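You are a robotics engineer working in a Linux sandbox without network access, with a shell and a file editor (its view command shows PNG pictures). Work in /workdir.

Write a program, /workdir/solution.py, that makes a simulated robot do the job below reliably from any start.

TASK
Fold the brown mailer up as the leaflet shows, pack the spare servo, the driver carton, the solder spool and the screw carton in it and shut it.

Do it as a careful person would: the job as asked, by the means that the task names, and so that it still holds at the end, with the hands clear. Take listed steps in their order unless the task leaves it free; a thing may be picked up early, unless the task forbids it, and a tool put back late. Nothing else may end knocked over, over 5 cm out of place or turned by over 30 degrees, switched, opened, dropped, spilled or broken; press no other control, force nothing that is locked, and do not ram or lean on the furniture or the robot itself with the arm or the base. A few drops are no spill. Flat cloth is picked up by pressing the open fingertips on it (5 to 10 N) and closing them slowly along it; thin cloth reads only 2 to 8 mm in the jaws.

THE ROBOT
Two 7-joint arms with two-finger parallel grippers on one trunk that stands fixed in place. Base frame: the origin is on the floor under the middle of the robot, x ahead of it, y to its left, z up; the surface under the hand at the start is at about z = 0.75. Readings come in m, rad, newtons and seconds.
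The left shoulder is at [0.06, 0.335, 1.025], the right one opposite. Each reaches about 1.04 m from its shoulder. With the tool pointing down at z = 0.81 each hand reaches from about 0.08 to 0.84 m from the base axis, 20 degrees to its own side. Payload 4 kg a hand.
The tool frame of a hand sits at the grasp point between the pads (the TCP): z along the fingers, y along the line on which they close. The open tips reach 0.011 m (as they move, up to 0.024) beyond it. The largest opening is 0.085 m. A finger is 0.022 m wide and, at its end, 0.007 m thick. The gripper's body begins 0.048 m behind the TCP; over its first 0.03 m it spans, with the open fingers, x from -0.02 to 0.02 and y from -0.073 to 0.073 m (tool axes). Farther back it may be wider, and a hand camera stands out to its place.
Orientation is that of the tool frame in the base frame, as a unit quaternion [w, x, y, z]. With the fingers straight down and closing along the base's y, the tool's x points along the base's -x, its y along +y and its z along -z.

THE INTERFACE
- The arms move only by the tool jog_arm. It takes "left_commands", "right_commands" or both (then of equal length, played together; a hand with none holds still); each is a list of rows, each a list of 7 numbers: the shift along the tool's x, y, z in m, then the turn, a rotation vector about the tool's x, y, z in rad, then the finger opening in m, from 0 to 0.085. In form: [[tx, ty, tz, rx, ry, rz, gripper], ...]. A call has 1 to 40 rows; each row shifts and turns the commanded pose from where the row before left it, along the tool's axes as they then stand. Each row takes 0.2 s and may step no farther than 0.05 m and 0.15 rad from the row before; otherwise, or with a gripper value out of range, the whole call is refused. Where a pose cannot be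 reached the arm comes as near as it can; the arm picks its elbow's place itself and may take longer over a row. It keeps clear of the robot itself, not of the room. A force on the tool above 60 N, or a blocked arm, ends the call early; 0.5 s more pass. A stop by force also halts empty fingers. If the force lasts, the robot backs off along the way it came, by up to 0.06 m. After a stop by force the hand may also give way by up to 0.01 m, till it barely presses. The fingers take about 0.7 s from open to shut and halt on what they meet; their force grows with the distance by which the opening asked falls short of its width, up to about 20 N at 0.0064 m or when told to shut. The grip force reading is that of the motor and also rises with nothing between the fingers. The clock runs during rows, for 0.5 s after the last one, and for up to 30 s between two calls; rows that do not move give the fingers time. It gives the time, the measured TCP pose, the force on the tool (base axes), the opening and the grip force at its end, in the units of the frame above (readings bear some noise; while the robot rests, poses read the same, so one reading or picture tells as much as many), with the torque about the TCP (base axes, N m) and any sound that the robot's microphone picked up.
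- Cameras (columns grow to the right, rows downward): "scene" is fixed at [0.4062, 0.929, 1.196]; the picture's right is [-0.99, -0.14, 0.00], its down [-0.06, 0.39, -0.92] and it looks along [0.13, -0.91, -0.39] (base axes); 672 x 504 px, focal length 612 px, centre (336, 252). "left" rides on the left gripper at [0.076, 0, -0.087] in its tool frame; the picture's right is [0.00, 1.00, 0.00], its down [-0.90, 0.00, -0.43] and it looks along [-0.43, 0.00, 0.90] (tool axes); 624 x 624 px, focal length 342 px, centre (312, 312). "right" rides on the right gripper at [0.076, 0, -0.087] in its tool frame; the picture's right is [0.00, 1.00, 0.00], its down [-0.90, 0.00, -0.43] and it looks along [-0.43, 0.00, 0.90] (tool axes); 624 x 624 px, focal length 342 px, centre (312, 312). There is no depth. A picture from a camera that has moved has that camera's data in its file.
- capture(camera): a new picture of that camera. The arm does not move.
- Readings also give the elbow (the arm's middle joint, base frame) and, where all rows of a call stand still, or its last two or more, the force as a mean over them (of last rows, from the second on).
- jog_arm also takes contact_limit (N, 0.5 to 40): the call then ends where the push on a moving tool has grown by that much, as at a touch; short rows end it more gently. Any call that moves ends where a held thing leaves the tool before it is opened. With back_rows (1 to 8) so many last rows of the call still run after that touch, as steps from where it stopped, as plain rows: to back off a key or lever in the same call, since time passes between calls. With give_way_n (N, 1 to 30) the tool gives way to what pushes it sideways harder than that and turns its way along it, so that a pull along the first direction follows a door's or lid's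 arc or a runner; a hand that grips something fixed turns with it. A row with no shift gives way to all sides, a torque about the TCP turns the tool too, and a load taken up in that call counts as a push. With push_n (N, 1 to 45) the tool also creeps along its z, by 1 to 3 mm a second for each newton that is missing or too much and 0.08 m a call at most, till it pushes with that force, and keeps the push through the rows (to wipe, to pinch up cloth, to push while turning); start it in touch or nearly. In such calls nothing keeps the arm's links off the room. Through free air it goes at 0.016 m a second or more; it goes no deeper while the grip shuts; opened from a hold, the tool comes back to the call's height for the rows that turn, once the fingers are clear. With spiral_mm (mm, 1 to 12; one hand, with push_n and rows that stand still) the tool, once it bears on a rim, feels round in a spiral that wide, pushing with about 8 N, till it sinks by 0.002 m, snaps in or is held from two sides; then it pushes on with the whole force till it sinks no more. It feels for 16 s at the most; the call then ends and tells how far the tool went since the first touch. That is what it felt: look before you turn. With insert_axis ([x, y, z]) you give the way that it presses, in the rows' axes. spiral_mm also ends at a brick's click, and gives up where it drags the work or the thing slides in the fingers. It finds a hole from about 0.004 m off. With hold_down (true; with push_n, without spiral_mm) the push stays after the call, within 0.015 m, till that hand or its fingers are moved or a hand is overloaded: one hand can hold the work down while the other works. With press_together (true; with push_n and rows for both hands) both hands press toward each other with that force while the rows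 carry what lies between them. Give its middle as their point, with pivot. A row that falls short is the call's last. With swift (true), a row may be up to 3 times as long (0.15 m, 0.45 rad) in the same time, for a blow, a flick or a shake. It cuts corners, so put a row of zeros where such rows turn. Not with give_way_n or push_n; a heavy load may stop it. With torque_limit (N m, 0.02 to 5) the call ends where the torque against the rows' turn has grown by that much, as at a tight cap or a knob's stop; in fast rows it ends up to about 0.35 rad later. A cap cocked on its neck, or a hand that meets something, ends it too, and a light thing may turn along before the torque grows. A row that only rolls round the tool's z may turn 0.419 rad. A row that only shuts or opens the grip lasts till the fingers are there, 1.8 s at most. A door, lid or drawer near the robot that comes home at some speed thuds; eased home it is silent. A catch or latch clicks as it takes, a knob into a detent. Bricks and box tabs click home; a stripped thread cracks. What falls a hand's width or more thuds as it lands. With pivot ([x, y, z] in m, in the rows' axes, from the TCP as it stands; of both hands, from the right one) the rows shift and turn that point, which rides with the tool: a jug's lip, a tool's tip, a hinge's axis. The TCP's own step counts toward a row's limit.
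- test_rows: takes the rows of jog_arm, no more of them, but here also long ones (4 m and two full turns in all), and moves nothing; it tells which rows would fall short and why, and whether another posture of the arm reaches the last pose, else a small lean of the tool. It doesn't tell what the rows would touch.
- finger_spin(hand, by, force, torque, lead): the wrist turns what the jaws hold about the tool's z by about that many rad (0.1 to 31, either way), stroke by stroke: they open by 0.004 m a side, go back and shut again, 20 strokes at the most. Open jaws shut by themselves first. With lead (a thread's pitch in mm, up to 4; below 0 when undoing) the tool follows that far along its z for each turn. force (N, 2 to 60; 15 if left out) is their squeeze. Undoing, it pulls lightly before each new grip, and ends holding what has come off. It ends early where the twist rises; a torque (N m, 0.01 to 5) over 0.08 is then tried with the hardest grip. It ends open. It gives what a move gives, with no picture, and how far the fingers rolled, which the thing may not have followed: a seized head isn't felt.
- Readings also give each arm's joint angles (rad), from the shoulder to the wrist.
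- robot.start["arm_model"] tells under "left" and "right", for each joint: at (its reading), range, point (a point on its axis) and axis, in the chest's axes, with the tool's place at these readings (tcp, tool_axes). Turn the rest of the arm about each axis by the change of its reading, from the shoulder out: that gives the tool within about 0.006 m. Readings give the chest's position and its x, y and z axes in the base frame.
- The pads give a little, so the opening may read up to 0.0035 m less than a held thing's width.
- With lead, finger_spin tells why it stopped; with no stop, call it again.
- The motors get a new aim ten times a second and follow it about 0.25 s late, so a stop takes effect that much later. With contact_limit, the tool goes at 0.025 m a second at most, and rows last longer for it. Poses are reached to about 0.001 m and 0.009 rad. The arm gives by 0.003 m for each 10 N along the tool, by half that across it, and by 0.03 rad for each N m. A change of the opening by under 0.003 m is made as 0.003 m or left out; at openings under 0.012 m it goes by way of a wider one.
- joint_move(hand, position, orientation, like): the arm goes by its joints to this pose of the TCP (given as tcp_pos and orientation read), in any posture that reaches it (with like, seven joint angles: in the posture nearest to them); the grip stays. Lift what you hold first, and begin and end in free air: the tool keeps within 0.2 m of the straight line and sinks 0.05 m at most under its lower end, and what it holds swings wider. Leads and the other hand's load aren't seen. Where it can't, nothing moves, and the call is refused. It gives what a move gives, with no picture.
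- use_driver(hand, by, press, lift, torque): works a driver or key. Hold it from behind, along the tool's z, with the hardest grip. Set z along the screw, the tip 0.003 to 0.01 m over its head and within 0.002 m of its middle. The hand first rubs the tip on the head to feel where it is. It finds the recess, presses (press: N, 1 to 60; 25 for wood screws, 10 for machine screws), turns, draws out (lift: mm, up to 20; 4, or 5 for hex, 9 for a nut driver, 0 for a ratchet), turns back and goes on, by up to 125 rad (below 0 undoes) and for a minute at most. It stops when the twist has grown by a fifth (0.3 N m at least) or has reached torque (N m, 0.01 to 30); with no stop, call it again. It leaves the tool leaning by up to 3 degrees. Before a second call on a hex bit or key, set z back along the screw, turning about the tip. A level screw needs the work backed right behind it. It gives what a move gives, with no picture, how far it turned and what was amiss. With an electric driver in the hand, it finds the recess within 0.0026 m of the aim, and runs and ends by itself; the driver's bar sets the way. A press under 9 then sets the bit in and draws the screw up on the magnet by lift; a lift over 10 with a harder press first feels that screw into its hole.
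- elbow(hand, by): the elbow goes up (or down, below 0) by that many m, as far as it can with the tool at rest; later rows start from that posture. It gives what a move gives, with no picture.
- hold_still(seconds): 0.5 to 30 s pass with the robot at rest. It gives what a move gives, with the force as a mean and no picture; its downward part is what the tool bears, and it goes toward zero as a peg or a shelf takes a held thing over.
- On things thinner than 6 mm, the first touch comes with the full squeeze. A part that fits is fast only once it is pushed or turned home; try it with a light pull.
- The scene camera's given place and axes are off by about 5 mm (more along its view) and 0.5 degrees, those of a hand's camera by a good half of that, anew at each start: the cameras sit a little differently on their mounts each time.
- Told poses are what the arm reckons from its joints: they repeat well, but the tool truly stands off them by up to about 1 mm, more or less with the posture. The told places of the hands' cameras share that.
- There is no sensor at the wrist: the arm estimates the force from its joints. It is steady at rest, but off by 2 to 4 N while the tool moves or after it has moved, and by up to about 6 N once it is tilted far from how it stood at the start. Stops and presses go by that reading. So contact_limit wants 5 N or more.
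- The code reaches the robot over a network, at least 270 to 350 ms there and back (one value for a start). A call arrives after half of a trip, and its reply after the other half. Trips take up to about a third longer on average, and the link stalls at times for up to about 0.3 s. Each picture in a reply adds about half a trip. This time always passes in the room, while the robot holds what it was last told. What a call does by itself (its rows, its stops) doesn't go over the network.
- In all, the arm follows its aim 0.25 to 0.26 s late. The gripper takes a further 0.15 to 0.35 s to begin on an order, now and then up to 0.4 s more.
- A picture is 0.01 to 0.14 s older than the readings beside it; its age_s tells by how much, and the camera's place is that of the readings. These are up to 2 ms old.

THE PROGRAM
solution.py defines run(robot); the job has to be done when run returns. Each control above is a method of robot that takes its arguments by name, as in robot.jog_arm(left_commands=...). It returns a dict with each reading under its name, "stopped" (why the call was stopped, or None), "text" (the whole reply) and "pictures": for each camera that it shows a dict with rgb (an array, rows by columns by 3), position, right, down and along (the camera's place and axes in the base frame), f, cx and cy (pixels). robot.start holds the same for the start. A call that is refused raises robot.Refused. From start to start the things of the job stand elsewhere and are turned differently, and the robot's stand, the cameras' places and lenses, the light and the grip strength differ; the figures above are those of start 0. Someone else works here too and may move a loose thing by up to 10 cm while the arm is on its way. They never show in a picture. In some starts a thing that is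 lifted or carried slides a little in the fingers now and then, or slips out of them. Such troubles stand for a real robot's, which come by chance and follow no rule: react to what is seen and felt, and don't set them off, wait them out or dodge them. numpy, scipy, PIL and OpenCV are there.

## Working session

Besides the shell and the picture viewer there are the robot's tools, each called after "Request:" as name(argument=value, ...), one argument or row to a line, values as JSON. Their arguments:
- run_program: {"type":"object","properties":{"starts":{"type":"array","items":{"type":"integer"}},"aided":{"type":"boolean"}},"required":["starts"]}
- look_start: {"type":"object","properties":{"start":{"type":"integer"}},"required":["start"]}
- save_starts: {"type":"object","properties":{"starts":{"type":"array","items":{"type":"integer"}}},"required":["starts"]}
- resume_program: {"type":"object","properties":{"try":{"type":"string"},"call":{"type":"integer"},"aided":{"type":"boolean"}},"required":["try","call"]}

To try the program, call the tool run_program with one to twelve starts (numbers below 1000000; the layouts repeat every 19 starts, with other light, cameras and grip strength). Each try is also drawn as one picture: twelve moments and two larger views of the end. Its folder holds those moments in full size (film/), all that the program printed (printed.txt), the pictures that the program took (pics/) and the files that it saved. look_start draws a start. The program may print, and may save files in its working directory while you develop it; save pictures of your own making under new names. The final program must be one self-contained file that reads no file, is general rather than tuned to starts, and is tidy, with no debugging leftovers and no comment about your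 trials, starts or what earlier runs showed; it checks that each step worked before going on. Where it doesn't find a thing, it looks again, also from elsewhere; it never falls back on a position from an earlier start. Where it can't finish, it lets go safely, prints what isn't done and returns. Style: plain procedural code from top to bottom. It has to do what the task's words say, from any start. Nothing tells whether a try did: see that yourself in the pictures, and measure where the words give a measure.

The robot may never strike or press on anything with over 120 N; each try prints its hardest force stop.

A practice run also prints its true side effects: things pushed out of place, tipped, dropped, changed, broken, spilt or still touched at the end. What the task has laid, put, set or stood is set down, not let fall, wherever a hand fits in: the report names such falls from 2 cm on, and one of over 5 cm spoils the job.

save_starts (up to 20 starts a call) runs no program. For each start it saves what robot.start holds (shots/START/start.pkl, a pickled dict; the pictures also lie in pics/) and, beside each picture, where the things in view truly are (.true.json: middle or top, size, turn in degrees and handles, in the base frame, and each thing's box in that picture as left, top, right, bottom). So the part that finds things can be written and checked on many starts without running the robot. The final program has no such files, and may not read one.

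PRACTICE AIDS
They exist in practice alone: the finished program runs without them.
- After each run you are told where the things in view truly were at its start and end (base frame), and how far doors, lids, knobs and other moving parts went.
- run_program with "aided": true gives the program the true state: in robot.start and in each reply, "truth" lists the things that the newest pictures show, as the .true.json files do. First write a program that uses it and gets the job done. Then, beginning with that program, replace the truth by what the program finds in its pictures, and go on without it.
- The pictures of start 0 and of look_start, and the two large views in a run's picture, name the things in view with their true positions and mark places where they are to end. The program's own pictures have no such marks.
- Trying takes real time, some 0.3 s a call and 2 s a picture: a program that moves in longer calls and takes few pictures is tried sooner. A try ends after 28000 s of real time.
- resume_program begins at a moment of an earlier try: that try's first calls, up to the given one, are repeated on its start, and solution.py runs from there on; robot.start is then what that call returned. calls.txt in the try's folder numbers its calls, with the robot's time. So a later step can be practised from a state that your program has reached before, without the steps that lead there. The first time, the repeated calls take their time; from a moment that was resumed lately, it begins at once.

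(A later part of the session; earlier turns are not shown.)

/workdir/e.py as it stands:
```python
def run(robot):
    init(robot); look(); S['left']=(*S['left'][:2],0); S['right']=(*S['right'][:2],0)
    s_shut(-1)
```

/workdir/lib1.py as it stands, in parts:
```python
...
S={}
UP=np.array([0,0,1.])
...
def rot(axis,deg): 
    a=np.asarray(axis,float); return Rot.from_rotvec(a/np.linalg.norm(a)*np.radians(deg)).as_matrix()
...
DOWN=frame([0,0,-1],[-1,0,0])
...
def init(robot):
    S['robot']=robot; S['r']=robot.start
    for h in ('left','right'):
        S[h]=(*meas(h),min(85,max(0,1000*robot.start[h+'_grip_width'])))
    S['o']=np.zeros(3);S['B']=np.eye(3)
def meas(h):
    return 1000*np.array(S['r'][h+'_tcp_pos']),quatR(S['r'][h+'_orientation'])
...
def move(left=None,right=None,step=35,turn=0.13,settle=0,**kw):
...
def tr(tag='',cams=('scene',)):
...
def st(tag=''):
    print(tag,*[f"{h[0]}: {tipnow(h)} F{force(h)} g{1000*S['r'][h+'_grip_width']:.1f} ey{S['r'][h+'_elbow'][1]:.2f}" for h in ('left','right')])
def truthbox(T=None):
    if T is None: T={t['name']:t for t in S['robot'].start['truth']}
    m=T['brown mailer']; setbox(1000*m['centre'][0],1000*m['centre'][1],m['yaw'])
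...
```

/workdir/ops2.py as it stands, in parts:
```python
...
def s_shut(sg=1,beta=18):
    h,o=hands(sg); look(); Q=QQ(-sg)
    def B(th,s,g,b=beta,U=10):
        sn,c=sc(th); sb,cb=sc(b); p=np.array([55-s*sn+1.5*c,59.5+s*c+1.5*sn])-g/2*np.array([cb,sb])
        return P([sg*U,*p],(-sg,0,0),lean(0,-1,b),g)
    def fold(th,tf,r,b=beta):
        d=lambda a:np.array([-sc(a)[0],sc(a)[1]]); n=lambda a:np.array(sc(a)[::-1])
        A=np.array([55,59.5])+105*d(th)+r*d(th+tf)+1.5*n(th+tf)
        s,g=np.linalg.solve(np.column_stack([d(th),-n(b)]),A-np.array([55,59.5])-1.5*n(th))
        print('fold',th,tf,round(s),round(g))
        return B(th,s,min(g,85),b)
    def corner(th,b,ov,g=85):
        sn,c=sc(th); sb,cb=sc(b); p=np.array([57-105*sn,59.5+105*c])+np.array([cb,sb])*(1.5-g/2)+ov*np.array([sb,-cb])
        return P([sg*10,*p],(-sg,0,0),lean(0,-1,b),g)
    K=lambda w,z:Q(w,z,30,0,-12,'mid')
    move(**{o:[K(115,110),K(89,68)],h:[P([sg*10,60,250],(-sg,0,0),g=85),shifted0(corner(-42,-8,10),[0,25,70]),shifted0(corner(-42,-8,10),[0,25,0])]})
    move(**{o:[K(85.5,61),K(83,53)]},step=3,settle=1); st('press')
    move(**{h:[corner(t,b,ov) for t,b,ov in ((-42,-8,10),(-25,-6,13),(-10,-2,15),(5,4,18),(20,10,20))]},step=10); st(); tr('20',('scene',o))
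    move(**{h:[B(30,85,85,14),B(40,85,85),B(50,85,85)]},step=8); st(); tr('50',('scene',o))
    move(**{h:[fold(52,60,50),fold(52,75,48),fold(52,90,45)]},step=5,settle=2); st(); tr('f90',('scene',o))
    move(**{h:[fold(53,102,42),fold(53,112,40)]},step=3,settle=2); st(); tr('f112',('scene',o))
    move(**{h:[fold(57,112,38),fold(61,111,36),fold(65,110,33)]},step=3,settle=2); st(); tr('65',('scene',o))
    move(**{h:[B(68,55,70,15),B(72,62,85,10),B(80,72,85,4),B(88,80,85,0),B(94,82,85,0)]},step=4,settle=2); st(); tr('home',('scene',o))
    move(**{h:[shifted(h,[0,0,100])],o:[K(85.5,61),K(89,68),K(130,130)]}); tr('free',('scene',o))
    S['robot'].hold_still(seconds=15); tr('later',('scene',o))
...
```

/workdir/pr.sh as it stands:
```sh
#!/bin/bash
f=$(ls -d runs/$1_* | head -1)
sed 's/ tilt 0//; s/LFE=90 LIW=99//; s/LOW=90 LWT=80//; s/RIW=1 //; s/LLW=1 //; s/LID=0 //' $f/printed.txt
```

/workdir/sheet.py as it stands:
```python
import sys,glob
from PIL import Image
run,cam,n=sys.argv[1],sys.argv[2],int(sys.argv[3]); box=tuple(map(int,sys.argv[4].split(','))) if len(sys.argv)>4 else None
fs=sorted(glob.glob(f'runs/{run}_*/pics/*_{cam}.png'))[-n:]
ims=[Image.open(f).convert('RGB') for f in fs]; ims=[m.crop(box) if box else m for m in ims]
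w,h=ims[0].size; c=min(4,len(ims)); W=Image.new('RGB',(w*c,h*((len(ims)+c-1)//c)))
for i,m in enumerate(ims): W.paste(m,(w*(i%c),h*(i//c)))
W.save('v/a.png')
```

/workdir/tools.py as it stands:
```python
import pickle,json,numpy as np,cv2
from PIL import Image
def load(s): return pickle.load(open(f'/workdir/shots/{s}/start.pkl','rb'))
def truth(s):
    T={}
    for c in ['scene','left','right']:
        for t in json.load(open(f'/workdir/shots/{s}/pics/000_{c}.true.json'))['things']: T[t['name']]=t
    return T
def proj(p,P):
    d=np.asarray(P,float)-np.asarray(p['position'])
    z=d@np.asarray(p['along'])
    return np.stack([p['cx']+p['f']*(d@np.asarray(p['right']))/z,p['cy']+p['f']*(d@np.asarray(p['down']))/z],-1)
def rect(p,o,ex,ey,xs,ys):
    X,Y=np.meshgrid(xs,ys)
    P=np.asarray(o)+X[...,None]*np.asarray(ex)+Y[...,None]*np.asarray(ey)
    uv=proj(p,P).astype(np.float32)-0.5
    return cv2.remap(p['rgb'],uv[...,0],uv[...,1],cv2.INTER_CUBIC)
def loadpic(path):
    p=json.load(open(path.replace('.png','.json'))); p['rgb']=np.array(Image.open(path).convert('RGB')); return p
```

```bash
cd /workdir; ./pr.sh 039 | head -6| cut -c1-200; python3 sheet.py 039 scene 8 200,130,560,470
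```

```text
look box [375. 196. 751.] yaw -90.0 LIW=99 LLW=94  LID=-43 RBE=90 RIW=99 RLW=95 ROW=90 RWT=80
look box [0. 0. 1.] yaw -90.0 LIW=99 LLW=94  LID=-43 RBE=90 RIW=99 RLW=95 ROW=90 RWT=80
press l: [-10.3 109.7 133.2] F[ 1.2 -1.3  0.1] g85.2 ey0.42 r: [ 83.6 -12.   58.8] F[ 8.1 -3.7 11.3] g0.0 ey-0.25
 l: [-10.3 -15.9 131.3] F[-0.1  1.   1.5] g85.2 ey0.38 r: [ 83.5 -11.7  58.6] F[ 7.6 -3.3 10.7] g0.0 ey-0.25
20 box [-1.  0.  1.] yaw -90.0 BW=90 FW=90 LLW=94 LWT=80 LID=19 RFE=90 RIW=99 RLW=95 ROW=90 RWT=80 TF=56
 l: [-10.5 -49.9 102.4] F[-0.3  0.1  1.6] g85.2 ey0.34 r: [ 83.6 -11.6  58.3] F[ 7.8 -3.1 10.3] g0.0 ey-0.25
```

View /workdir/v/a.png

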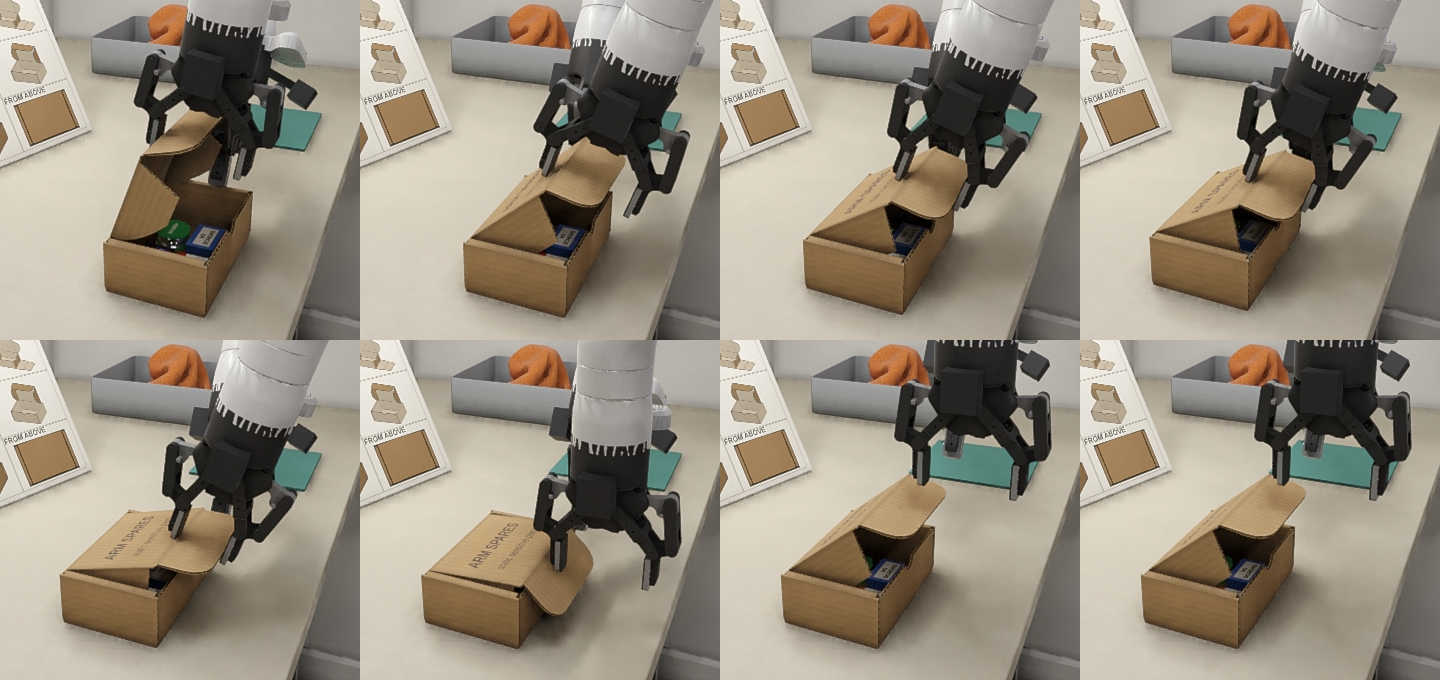

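```bash
cd /workdir; python3 - <<'EOF'
s=open('ops2.py').read()
i=s.index('    move(**{h:[corner(t,b,ov)'); j=s.index("    move(**{h:[B(68,55,70,15)")
new='''    move(**{h:[corner(t,b,ov) for t,b,ov in ((-42,-8,10),(-25,-6,13),(-10,-4,15),(5,-2,16),(20,0,15))]+[B(35,93,85,0),B(45,96,85,0),B(53,98,85,0)]},step=10); st(); tr('53',('scene',o))
    move(**{h:[B(53,98,65,0),B(53,98,48,0),B(53,98,48,0),B(53,98,48,0),B(53,98,48,6)]},step=5); st(); tr('over',('scene',o))
    move(**{h:[fold(53,60,44,15),fold(53,75,44),fold(53,90,43)]},step=3,settle=2); st(); tr('f90',('scene',o))
    move(**{h:[fold(53,102,42),fold(53,113,40)]},step=3,settle=2); st(); tr('f112',('scene',o))
    move(**{h:[fold(57,113,38),fold(61,112,36),fold(65,110,33)]},step=3,settle=2); st(); tr('65',('scene',o))
'''
open('ops2.py','w').write(s[:i]+new+s[j:])
EOF
cat lib1.py ops2.py e.py > solution.py
```

```text
(no output)
```

Request:
resume_program(
  try="038_start16",
  call=261,
  aided=true,
)

```text
start 16: the program ran to its end; ended at 557 s after 28 calls; force stops 0; side effects: none; picture: runs/040_start16/film.png
truly, at the start (base frame, m): brown mailer middle [0.416, 0.099, 0.751], turned -96.0 degrees; spare servo middle [0.446, -0.197, 0.766], turned -89.0 degrees; brown mailer inside top [0.42, 0.099, 0.753], turned -96.0 degrees; driver carton middle [0.447, -0.281, 0.764], turned -89.0 degrees; solder spool middle [0.356, -0.198, 0.765], turned -89.0 degrees; screw carton middle [0.357, -0.282, 0.764], turned -89.0 degrees; brown mailer back wall middle [0.499, 0.091, 0.751], turned to -0.0 degrees (shut 90.0, open 0.0); picking board middle [0.401, -0.24, 0.753], turned -89.0 degrees; brown mailer left outer wall middle [0.427, 0.211, 0.751], turned to -0.0 degrees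 (shut 90.0, open 0.0); brown mailer left back ear middle [0.508, 0.194, 0.751], turned to 0.0 degrees (shut 90.0, open 0.0); brown mailer front wall middle [0.334, 0.108, 0.751], turned to 0.0 degrees (shut 90.0, open 0.0); brown mailer right back ear middle [0.487, -0.012, 0.751], turned to 0.0 degrees (shut 90.0, open 0.0); brown mailer right outer wall middle [0.405, -0.013, 0.751], turned to -0.0 degrees (shut 90.0, open 0.0); brown mailer left wall top middle [0.431, 0.243, 0.751], turned to 0.0 degrees (shut 90.0, open 0.0); brown mailer lid middle [0.58, 0.083, 0.751], turned to -0.0 degrees (shut 90.0, open 0.0); brown mailer left front ear middle [0.345, 0.21, 0.751], turned to -0.0 degrees (shut 90.0, open 0.0)
truly, at the end (base frame, m): brown mailer middle [0.361, 0.204, 0.751], turned -87.0 degrees; spare servo middle [0.382, 0.236, 0.763], turned -86.0 degrees; brown mailer inside top [0.365, 0.204, 0.753], turned -87.0 degrees; driver carton middle [0.342, 0.239, 0.761], turned -86.0 degrees; solder spool middle [0.387, 0.174, 0.762], turned -87.0 degrees; screw carton middle [0.346, 0.172, 0.761], turned -87.0 degrees; brown mailer right wall top middle [0.365, 0.124, 0.81], turned to 81.0 degrees (shut 90.0, open 0.0); brown mailer lid middle [0.361, 0.204, 0.807], turned to 91.2 degrees (shut 90.0, open 0.0); brown mailer front wall middle [0.307, 0.201, 0.78], turned to 89.1 degrees (shut 90.0, open 0.0); brown mailer tuck flap middle [0.31, 0.201, 0.779], turned to 88.3 degrees (shut 90.0, open 0.0); brown mailer right outer wall middle [0.366, 0.12, 0.781], turned to 89.6 degrees (shut 90.0, open 0.0); brown mailer right inner wall middle [0.365, 0.127, 0.782], turned to 98.2 degrees (shut 90.0, open 0.0); brown mailer right lid wing middle [0.366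, 0.134, 0.786], turned to 94.5 degrees (shut 90.0, open 0.0); brown mailer left wall top middle [0.357, 0.284, 0.81], turned to 80.6 degrees (shut 90.0, open 0.0); brown mailer left lid wing middle [0.358, 0.274, 0.786], turned to 94.4 degrees (shut 90.0, open 0.0); brown mailer left inner wall middle [0.357, 0.28, 0.782], turned to 98.6 degrees (shut 90.0, open 0.0)
truly, parts that move: brown mailer back wall turns from 90 (shut) to 0 (open) degrees: -0 at the start, -0 to -0 on the way, -0 at the end; brown mailer left outer wall turns from 90 (shut) to 0 (open) degrees: -0 at the start, -0 to 89.6 on the way, 89.6 at the end; brown mailer left back ear turns from 90 (shut) to 0 (open) degrees: 0 at the start, 0 to 0 on the way, 0 at the end; brown mailer front wall turns from 90 (shut) to 0 (open) degrees: 0 at the start, 0 to 89.8 on the way, 89.1 at the end; brown mailer right back ear turns from 90 (shut) to 0 (open) degrees: 0 at the start, 0 to 90 on the way, 90 at the end; brown mailer right outer wall turns from 90 (shut) to 0 (open) degrees: -0 at the start, -0 to 90.4 on the way, 89.6 at the end; brown mailer left wall top turns from 90 (shut) to 0 (open) degrees: 0 at the start, 0 to 80.6 on the way, 80.6 at the end; brown mailer lid turns from 90 (shut) to 0 (open) degrees: -0 at the start, -42.8 to 91.2 on the way, 91.2 at the end
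look box [375. 196. 751.] yaw -90.0 tilt 0 LIW=99 LLW=94 LOW=90 LWT=80 RBE=90 RFE=90 RIW=99 RLW=95 ROW=90 RWT=80
look box [0. 0. 1.] yaw -90.0 tilt 0 LIW=99 LLW=94 LOW=90 LWT=80 RBE=90 RFE=90 RIW=99 RLW=95 ROW=90 RWT=80
press l: [ -9.9 109.8 133.3] F[ 0.2 -0.7  0.4] g85.2 ey0.42 r: [ 82.8 -11.5  59.1] F[ 7.1 -3.1 10.4] g0.0 ey-0.25
 l: [-10.3 -65.  119.9] F[-0.6  0.6  2. ] g85.2 ey0.40 r: [ 82.9 -11.1  58.9] F[ 7.  -2.7 10.1] g0.0 ey-0.25
53 box [-2.  0.  1.] yaw -90.0 tilt 0 FW=90 LLW=94 LWT=80 LID=50 RFE=90 RIW=99 RLW=95 ROW=90 RWT=80 TF=56
 l: [-10.2 -46.8 117.4] F[-0.9  0.6  0.9] g48.9 ey0.39 r: [ 82.8 -11.1  58.9] F[ 6.8 -2.5  9.8] g0.0 ey-0.25
over box [-2.  0.  1.] yaw -90.0 tilt 0 FW=90 LLW=94 LWT=80 LID=50 RFE=90 RIW=99 RLW=95 ROW=90 RWT=80 TF=56
fold 53 60 98 49
fold 53 75 87 53
fold 53 90 75 54
 l: [ -9.7 -31.   97.1] F[ 0.4 -2.2  0.2] g53.1 ey0.34 r: [ 82.9 -11.   58.6] F[ 6.8 -2.4  9.5] g0.0 ey-0.24
f90 box [-2.  0.  1.] yaw -90.0 tilt 0 FW=90 LLW=94 LWT=80 LID=51 RFE=90 RIW=99 RLW=95 ROW=90 RWT=80 TF=90
fold 53 102 68 52
fold 53 113 64 47
 l: [-10.4 -18.4  92.3] F[ 1.3 -2.8  1.8] g48.3 ey0.34 r: [ 82.6 -11.   58.4] F[ 6.2 -1.9  9. ] g0.0 ey-0.24
f112 box [-2.  1.  1.] yaw -90.0 tilt 0 FW=90 LLW=94 LWT=80 LID=51 RFE=90 RIW=99 RLW=95 ROW=90 RWT=80 TF=110
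fold 57 113 62 48
fold 61 112 60 48
fold 65 110 60 48
 l: [-10.2 -22.2  80.3] F[ 0.2 -2.3  4.8] g48.9 ey0.34 r: [ 82.6 -10.9  58.4] F[ 6.2 -1.9  8.8] g0.0 ey-0.24
65 box [-2.  1.  1.] yaw -90.0 tilt 0 FW=90 LLW=94 LWT=80 LID=62 RFE=90 RIW=99 RLW=95 ROW=90 RWT=80 TF=107
 l: [-10.8 -69.   57.8] F[-0.3  0.7  6.4] g85.2 ey0.38 r: [ 83.5 -12.4  53.5] F[ 2.3 -1.6 -0.7] g0.0 ey-0.24
home box [ -8. -14.   1.] yaw -87.0 tilt 0 FW=89 LFE=90 LLW=94 LWT=81 LID=91 RFE=90 RIW=98 RLW=94 ROW=90 RWT=81 TF=88
free box [ -8. -14.   1.] yaw -87.0 tilt 0 FW=89 LIW=99 LLW=94 LWT=81 LID=91 RFE=90 RIW=98 RLW=94 ROW=90 RWT=81 TF=88
later box [ -8. -14.   1.] yaw -87.0 tilt 0 FW=89 LFE=90 LIW=99 LLW=94 LWT=81 LID=91 RIW=98 RLW=94 ROW=90 RWT=81 TF=88
```

```bash
cd /workdir; python3 sheet.py 040 scene 8 200,130,560,470
```

```text
(no output)
```

View /workdir/v/a.png

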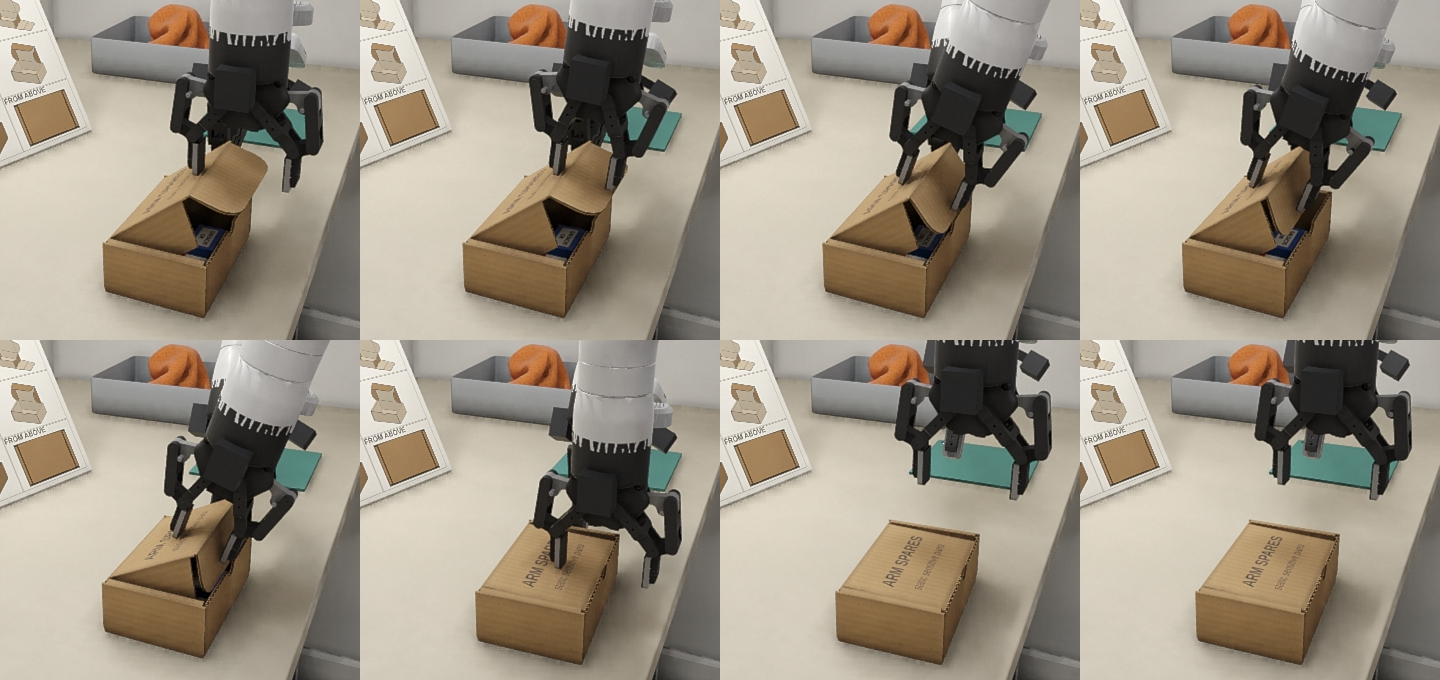

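```bash
cd /workdir
python3 -c "
import sys; sys.path.insert(0,'.')
from tools import *
np.set_printoptions(suppress=True,precision=3,linewidth=200)
s=load(16); m=s['arm_model']['left']; print(m['at'],m['axis'],m['point'],m['tcp'])
for i in range(19):
    s=load(i); T=truth(i); b=T['brown mailer']; p=T.get('picking board')
    print(i,b['centre'],b['yaw'],p and (p['centre'],p['yaw']),np.array(s['left_tcp_pos']),np.array(s['right_tcp_pos']),np.round(np.degrees([s['left_joint angles'][6],s['right_joint angles'][6]])),s['left_elbow'][1],s['right_elbow'][1],round(s['pictures']['left']['f']),round(s['pictures']['right']['f']))
"
```

```text
[0.04032, 0.42394, -0.72344, 1.44077, 0.2803, 1.38125, 2.36981] [[0.0, 0.0, -1.0], [0.0403, 0.9992, 0.0], [0.4111, -0.0166, 0.9115], [0.6331, 0.7246, -0.2723], [0.7037, -0.6853, -0.1876], [0.6976, 0.7165, -0.0006], [0.0002, -0.0011, -1.0]] [[0.06, 0.33, -0.1284], [0.0602, 0.3354, 0.0], [0.147, 0.3383, 0.1918], [0.2294, 0.3302, 0.3852], [0.372, 0.1827, 0.3479], [0.4464, 0.11, 0.328], [0.4464, 0.1097, 0.1606]] [0.4464, 0.1095, 0.0185]
0 [0.459, 0.173, 0.751] 61.0 ([0.548, -0.081, 0.753], -132.0) [0.412 0.204 1.086] [ 0.444 -0.12   1.045] [156. 140.] 0.3339 -0.3231 342 342
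1 [0.367, 0.246, 0.751] -114.0 ([0.336, -0.169, 0.753], 168.0) [0.409 0.209 1.081] [ 0.432 -0.156  1.067] [131. 142.] 0.4499 -0.3519 342 342
2 [0.436, 0.207, 0.751] -159.0 ([0.365, -0.14, 0.753], 70.0) [0.487 0.24  1.054] [ 0.487 -0.24   0.991] [160. 145.] 0.3529 -0.4169 342 342
3 [0.432, 0.143, 0.751] -132.0 ([0.376, -0.249, 0.753], 86.0) [0.44  0.134 1.088] [ 0.448 -0.308  1.08 ] [147. 143.] 0.312 -0.501 342 342
4 [0.403, 0.151, 0.751] -27.0 ([0.329, -0.153, 0.753], 18.0) [0.418 0.193 1.079] [ 0.462 -0.286  1.046] [151. 154.] 0.3499 -0.4291 342 342
5 [0.39, 0.251, 0.751] -92.0 ([0.46, -0.103, 0.753], -87.0) [0.535 0.338 0.998] [ 0.504 -0.202  1.024] [-160.  143.] 0.236 -0.394 342 342
6 [0.439, 0.159, 0.751] -168.0 ([0.5, -0.21, 0.753], -90.0) [0.517 0.166 1.004] [ 0.489 -0.237  1.048] [147. 142.] 0.339 -0.4362 342 342
7 [0.322, 0.162, 0.751] -108.0 ([0.433, -0.109, 0.753], 160.0) [0.473 0.27  1.069] [ 0.411 -0.206  1.08 ] [152. 139.] 0.42 -0.4171 342 342
8 [0.403, 0.184, 0.751] -50.0 ([0.387, -0.117, 0.753], -90.0) [0.5   0.214 1.057] [ 0.498 -0.219  1.032] [138. 144.] 0.4271 -0.4041 342 342
9 [0.455, 0.071, 0.751] 4.0 ([0.479, -0.201, 0.753], -136.0) [0.453 0.081 1.083] [ 0.504 -0.339  1.019] [ 141. -152.] 0.282 -0.2001 342 342
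10 [0.33, 0.033, 0.751] -115.0 None [ 0.374 -0.037  1.035] [ 0.468 -0.417  1.012] [ 132. -148.] 0.1951 -0.2639 342 342
11 [0.367, 0.148, 0.751] -123.0 ([0.469, -0.193, 0.753], -90.0) [0.443 0.125 1.08 ] [ 0.482 -0.252  1.019] [143. 140.] 0.3202 -0.4571 342 342
12 [0.49, 0.14, 0.751] -156.0 ([0.543, -0.283, 0.753], -94.0) [0.452 0.083 1.078] [ 0.473 -0.372  1.068] [ 142. -155.] 0.2829 -0.246 342 342
13 [0.35, 0.163, 0.751] 28.0 ([0.326, -0.225, 0.753], 95.0) [0.515 0.172 1.04 ] [ 0.452 -0.303  1.051] [144. 138.] 0.3589 -0.5159 342 342
14 [0.359, 0.238, 0.751] -83.0 None [0.474 0.265 1.013] [ 0.434 -0.151  1.079] [158. 142.] 0.3849 -0.3468 342 342
15 [0.485, 0.122, 0.751] -53.0 ([0.398, -0.211, 0.753], 100.0) [0.442 0.127 1.046] [ 0.486 -0.243  1.006] [143. 144.] 0.3169 -0.425 342 342
16 [0.416, 0.099, 0.751] -96.0 ([0.401, -0.24, 0.753], -89.0) [0.446 0.11  1.043] [ 0.466 -0.28   1.047] [136. 138.] 0.3299 -0.495 342 342
17 [0.358, 0.183, 0.751] -124.0 ([0.485, -0.138, 0.753], -5.0) [0.427 0.172 1.071] [ 0.502 -0.207  1.002] [150. 140.] 0.331 -0.4092 342 342
18 [0.331, 0.222, 0.751] -76.0 None [0.516 0.173 0.993] [ 0.415 -0.199  1.089] [142. 142.] 0.3641 -0.3949 342 342
```

```bash
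cd /workdir; cat > kin.py <<'EOF'
import numpy as np, pickle
from scipy.spatial.transform import Rotation as Rot
from scipy.optimize import least_squares
AM=pickle.load(open('/workdir/shots/16/start.pkl','rb'))['arm_model']
def fk(h,q):
    m=AM[h]; R=np.eye(3); t=np.zeros(3); pts=[]
    for a,p,q0,qi in zip(m['axis'],m['point'],m['at'],q):
        p=np.array(p); pts.append(R@p+t); r=Rot.from_rotvec(np.array(a)/np.linalg.norm(a)*(qi-q0)).as_matrix()
        t=t+R@(p-r@p); R=R@r
    return 1000*(R@m['tcp']+t+[0,0,1.025]),R@np.array(m['tool_axes']).T,1000*(np.array(pts)+[0,0,1.025])
def ik(h,p,R,q0,ey=None):
    lo,hi=np.array(AM[h]['range']).T
    def f(q):
        a,b,J=fk(h,q); return np.r_[a-p,300*Rot.from_matrix(b@R.T).as_rotvec(),0.3*(q-q0),0 if ey is None else 0.1*(J[3,1]-ey)]
    r=least_squares(f,np.clip(q0,lo+1e-3,hi-1e-3),bounds=(lo,hi)); return r.x,np.linalg.norm(r.fun[:6])
if __name__=='__main__':
    np.set_printoptions(suppress=True,precision=2)
    D=np.diag([-1.,1,-1])
    for h,p,ey in (('left',[400,250,1200],400),('right',[400,-130,1200],-330)):
        q,e=ik(h,np.array(p),D,np.array(AM[h]['at']),ey); print(h,q,np.degrees(q),e,fk(h,q)[2][3])
EOF
python3 kin.py
```

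```text
left [-0.66  0.26 -1.22  1.23  0.25  1.81  2.65] [-37.85  14.78 -70.14  70.72  14.31 103.74 151.8 ] 0.0008482475263929184 [ 134.31  399.95 1433.32]
right [ 0.06  0.28 -0.7   1.11  0.18  1.82  2.45] [  3.46  15.78 -40.08  63.32  10.4  104.25 140.12] 0.0008449000557404718 [ 170.72 -330.19 1431.01]
```

```bash
cd /workdir; cat > e.py <<'EOF'
import json
LIKE={'left':[-0.66,0.26,-1.22,1.23,0.25,1.81,2.65],'right':[0.06,0.28,-0.7,1.11,0.18,1.82,2.45]}
HOME={'left':[400,250,1200.],'right':[400,-130,1200.]}
def run(robot):
    init(robot); T={t['name']:t for t in robot.start['truth']}
    def cap(h):
        r=robot.capture(camera=h); T.update({t['name']:t for t in r['truth']}); print(h,np.round(np.degrees(S['r'][h+'_joint angles'])),S['r'][h+'_elbow'])
    for h in HOME:
        S['r']=robot.joint_move(hand=h,position=[x/1000 for x in HOME[h]],orientation=[0,0,1,0],like=LIKE[h]); S[h]=(*meas(h),85)
    for h in HOME: cap(h)
    truthbox(T); c=S['o']+S['B']@[0,50,0]
    for h,o,sg in (('left','right',1),('right','left',-1)):
        move(**{o:(np.array([380,c[1]-sg*300,1150]),DOWN,85)})
        for az,z in ((180,1010),(180+sg*90,1060),(180+sg*180,1010)):
            move(**{h:(np.array([min(c[0],480),c[1],z]),rot(UP,az-180)@DOWN,85)},settle=1); cap(h)
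        move(**{h:(np.array([380,c[1]+sg*300,1150]),DOWN,85)})
    json.dump(T,open('truth.json','w'))
EOF
cat lib1.py e.py > solution.py
```

```text
(no output)
```

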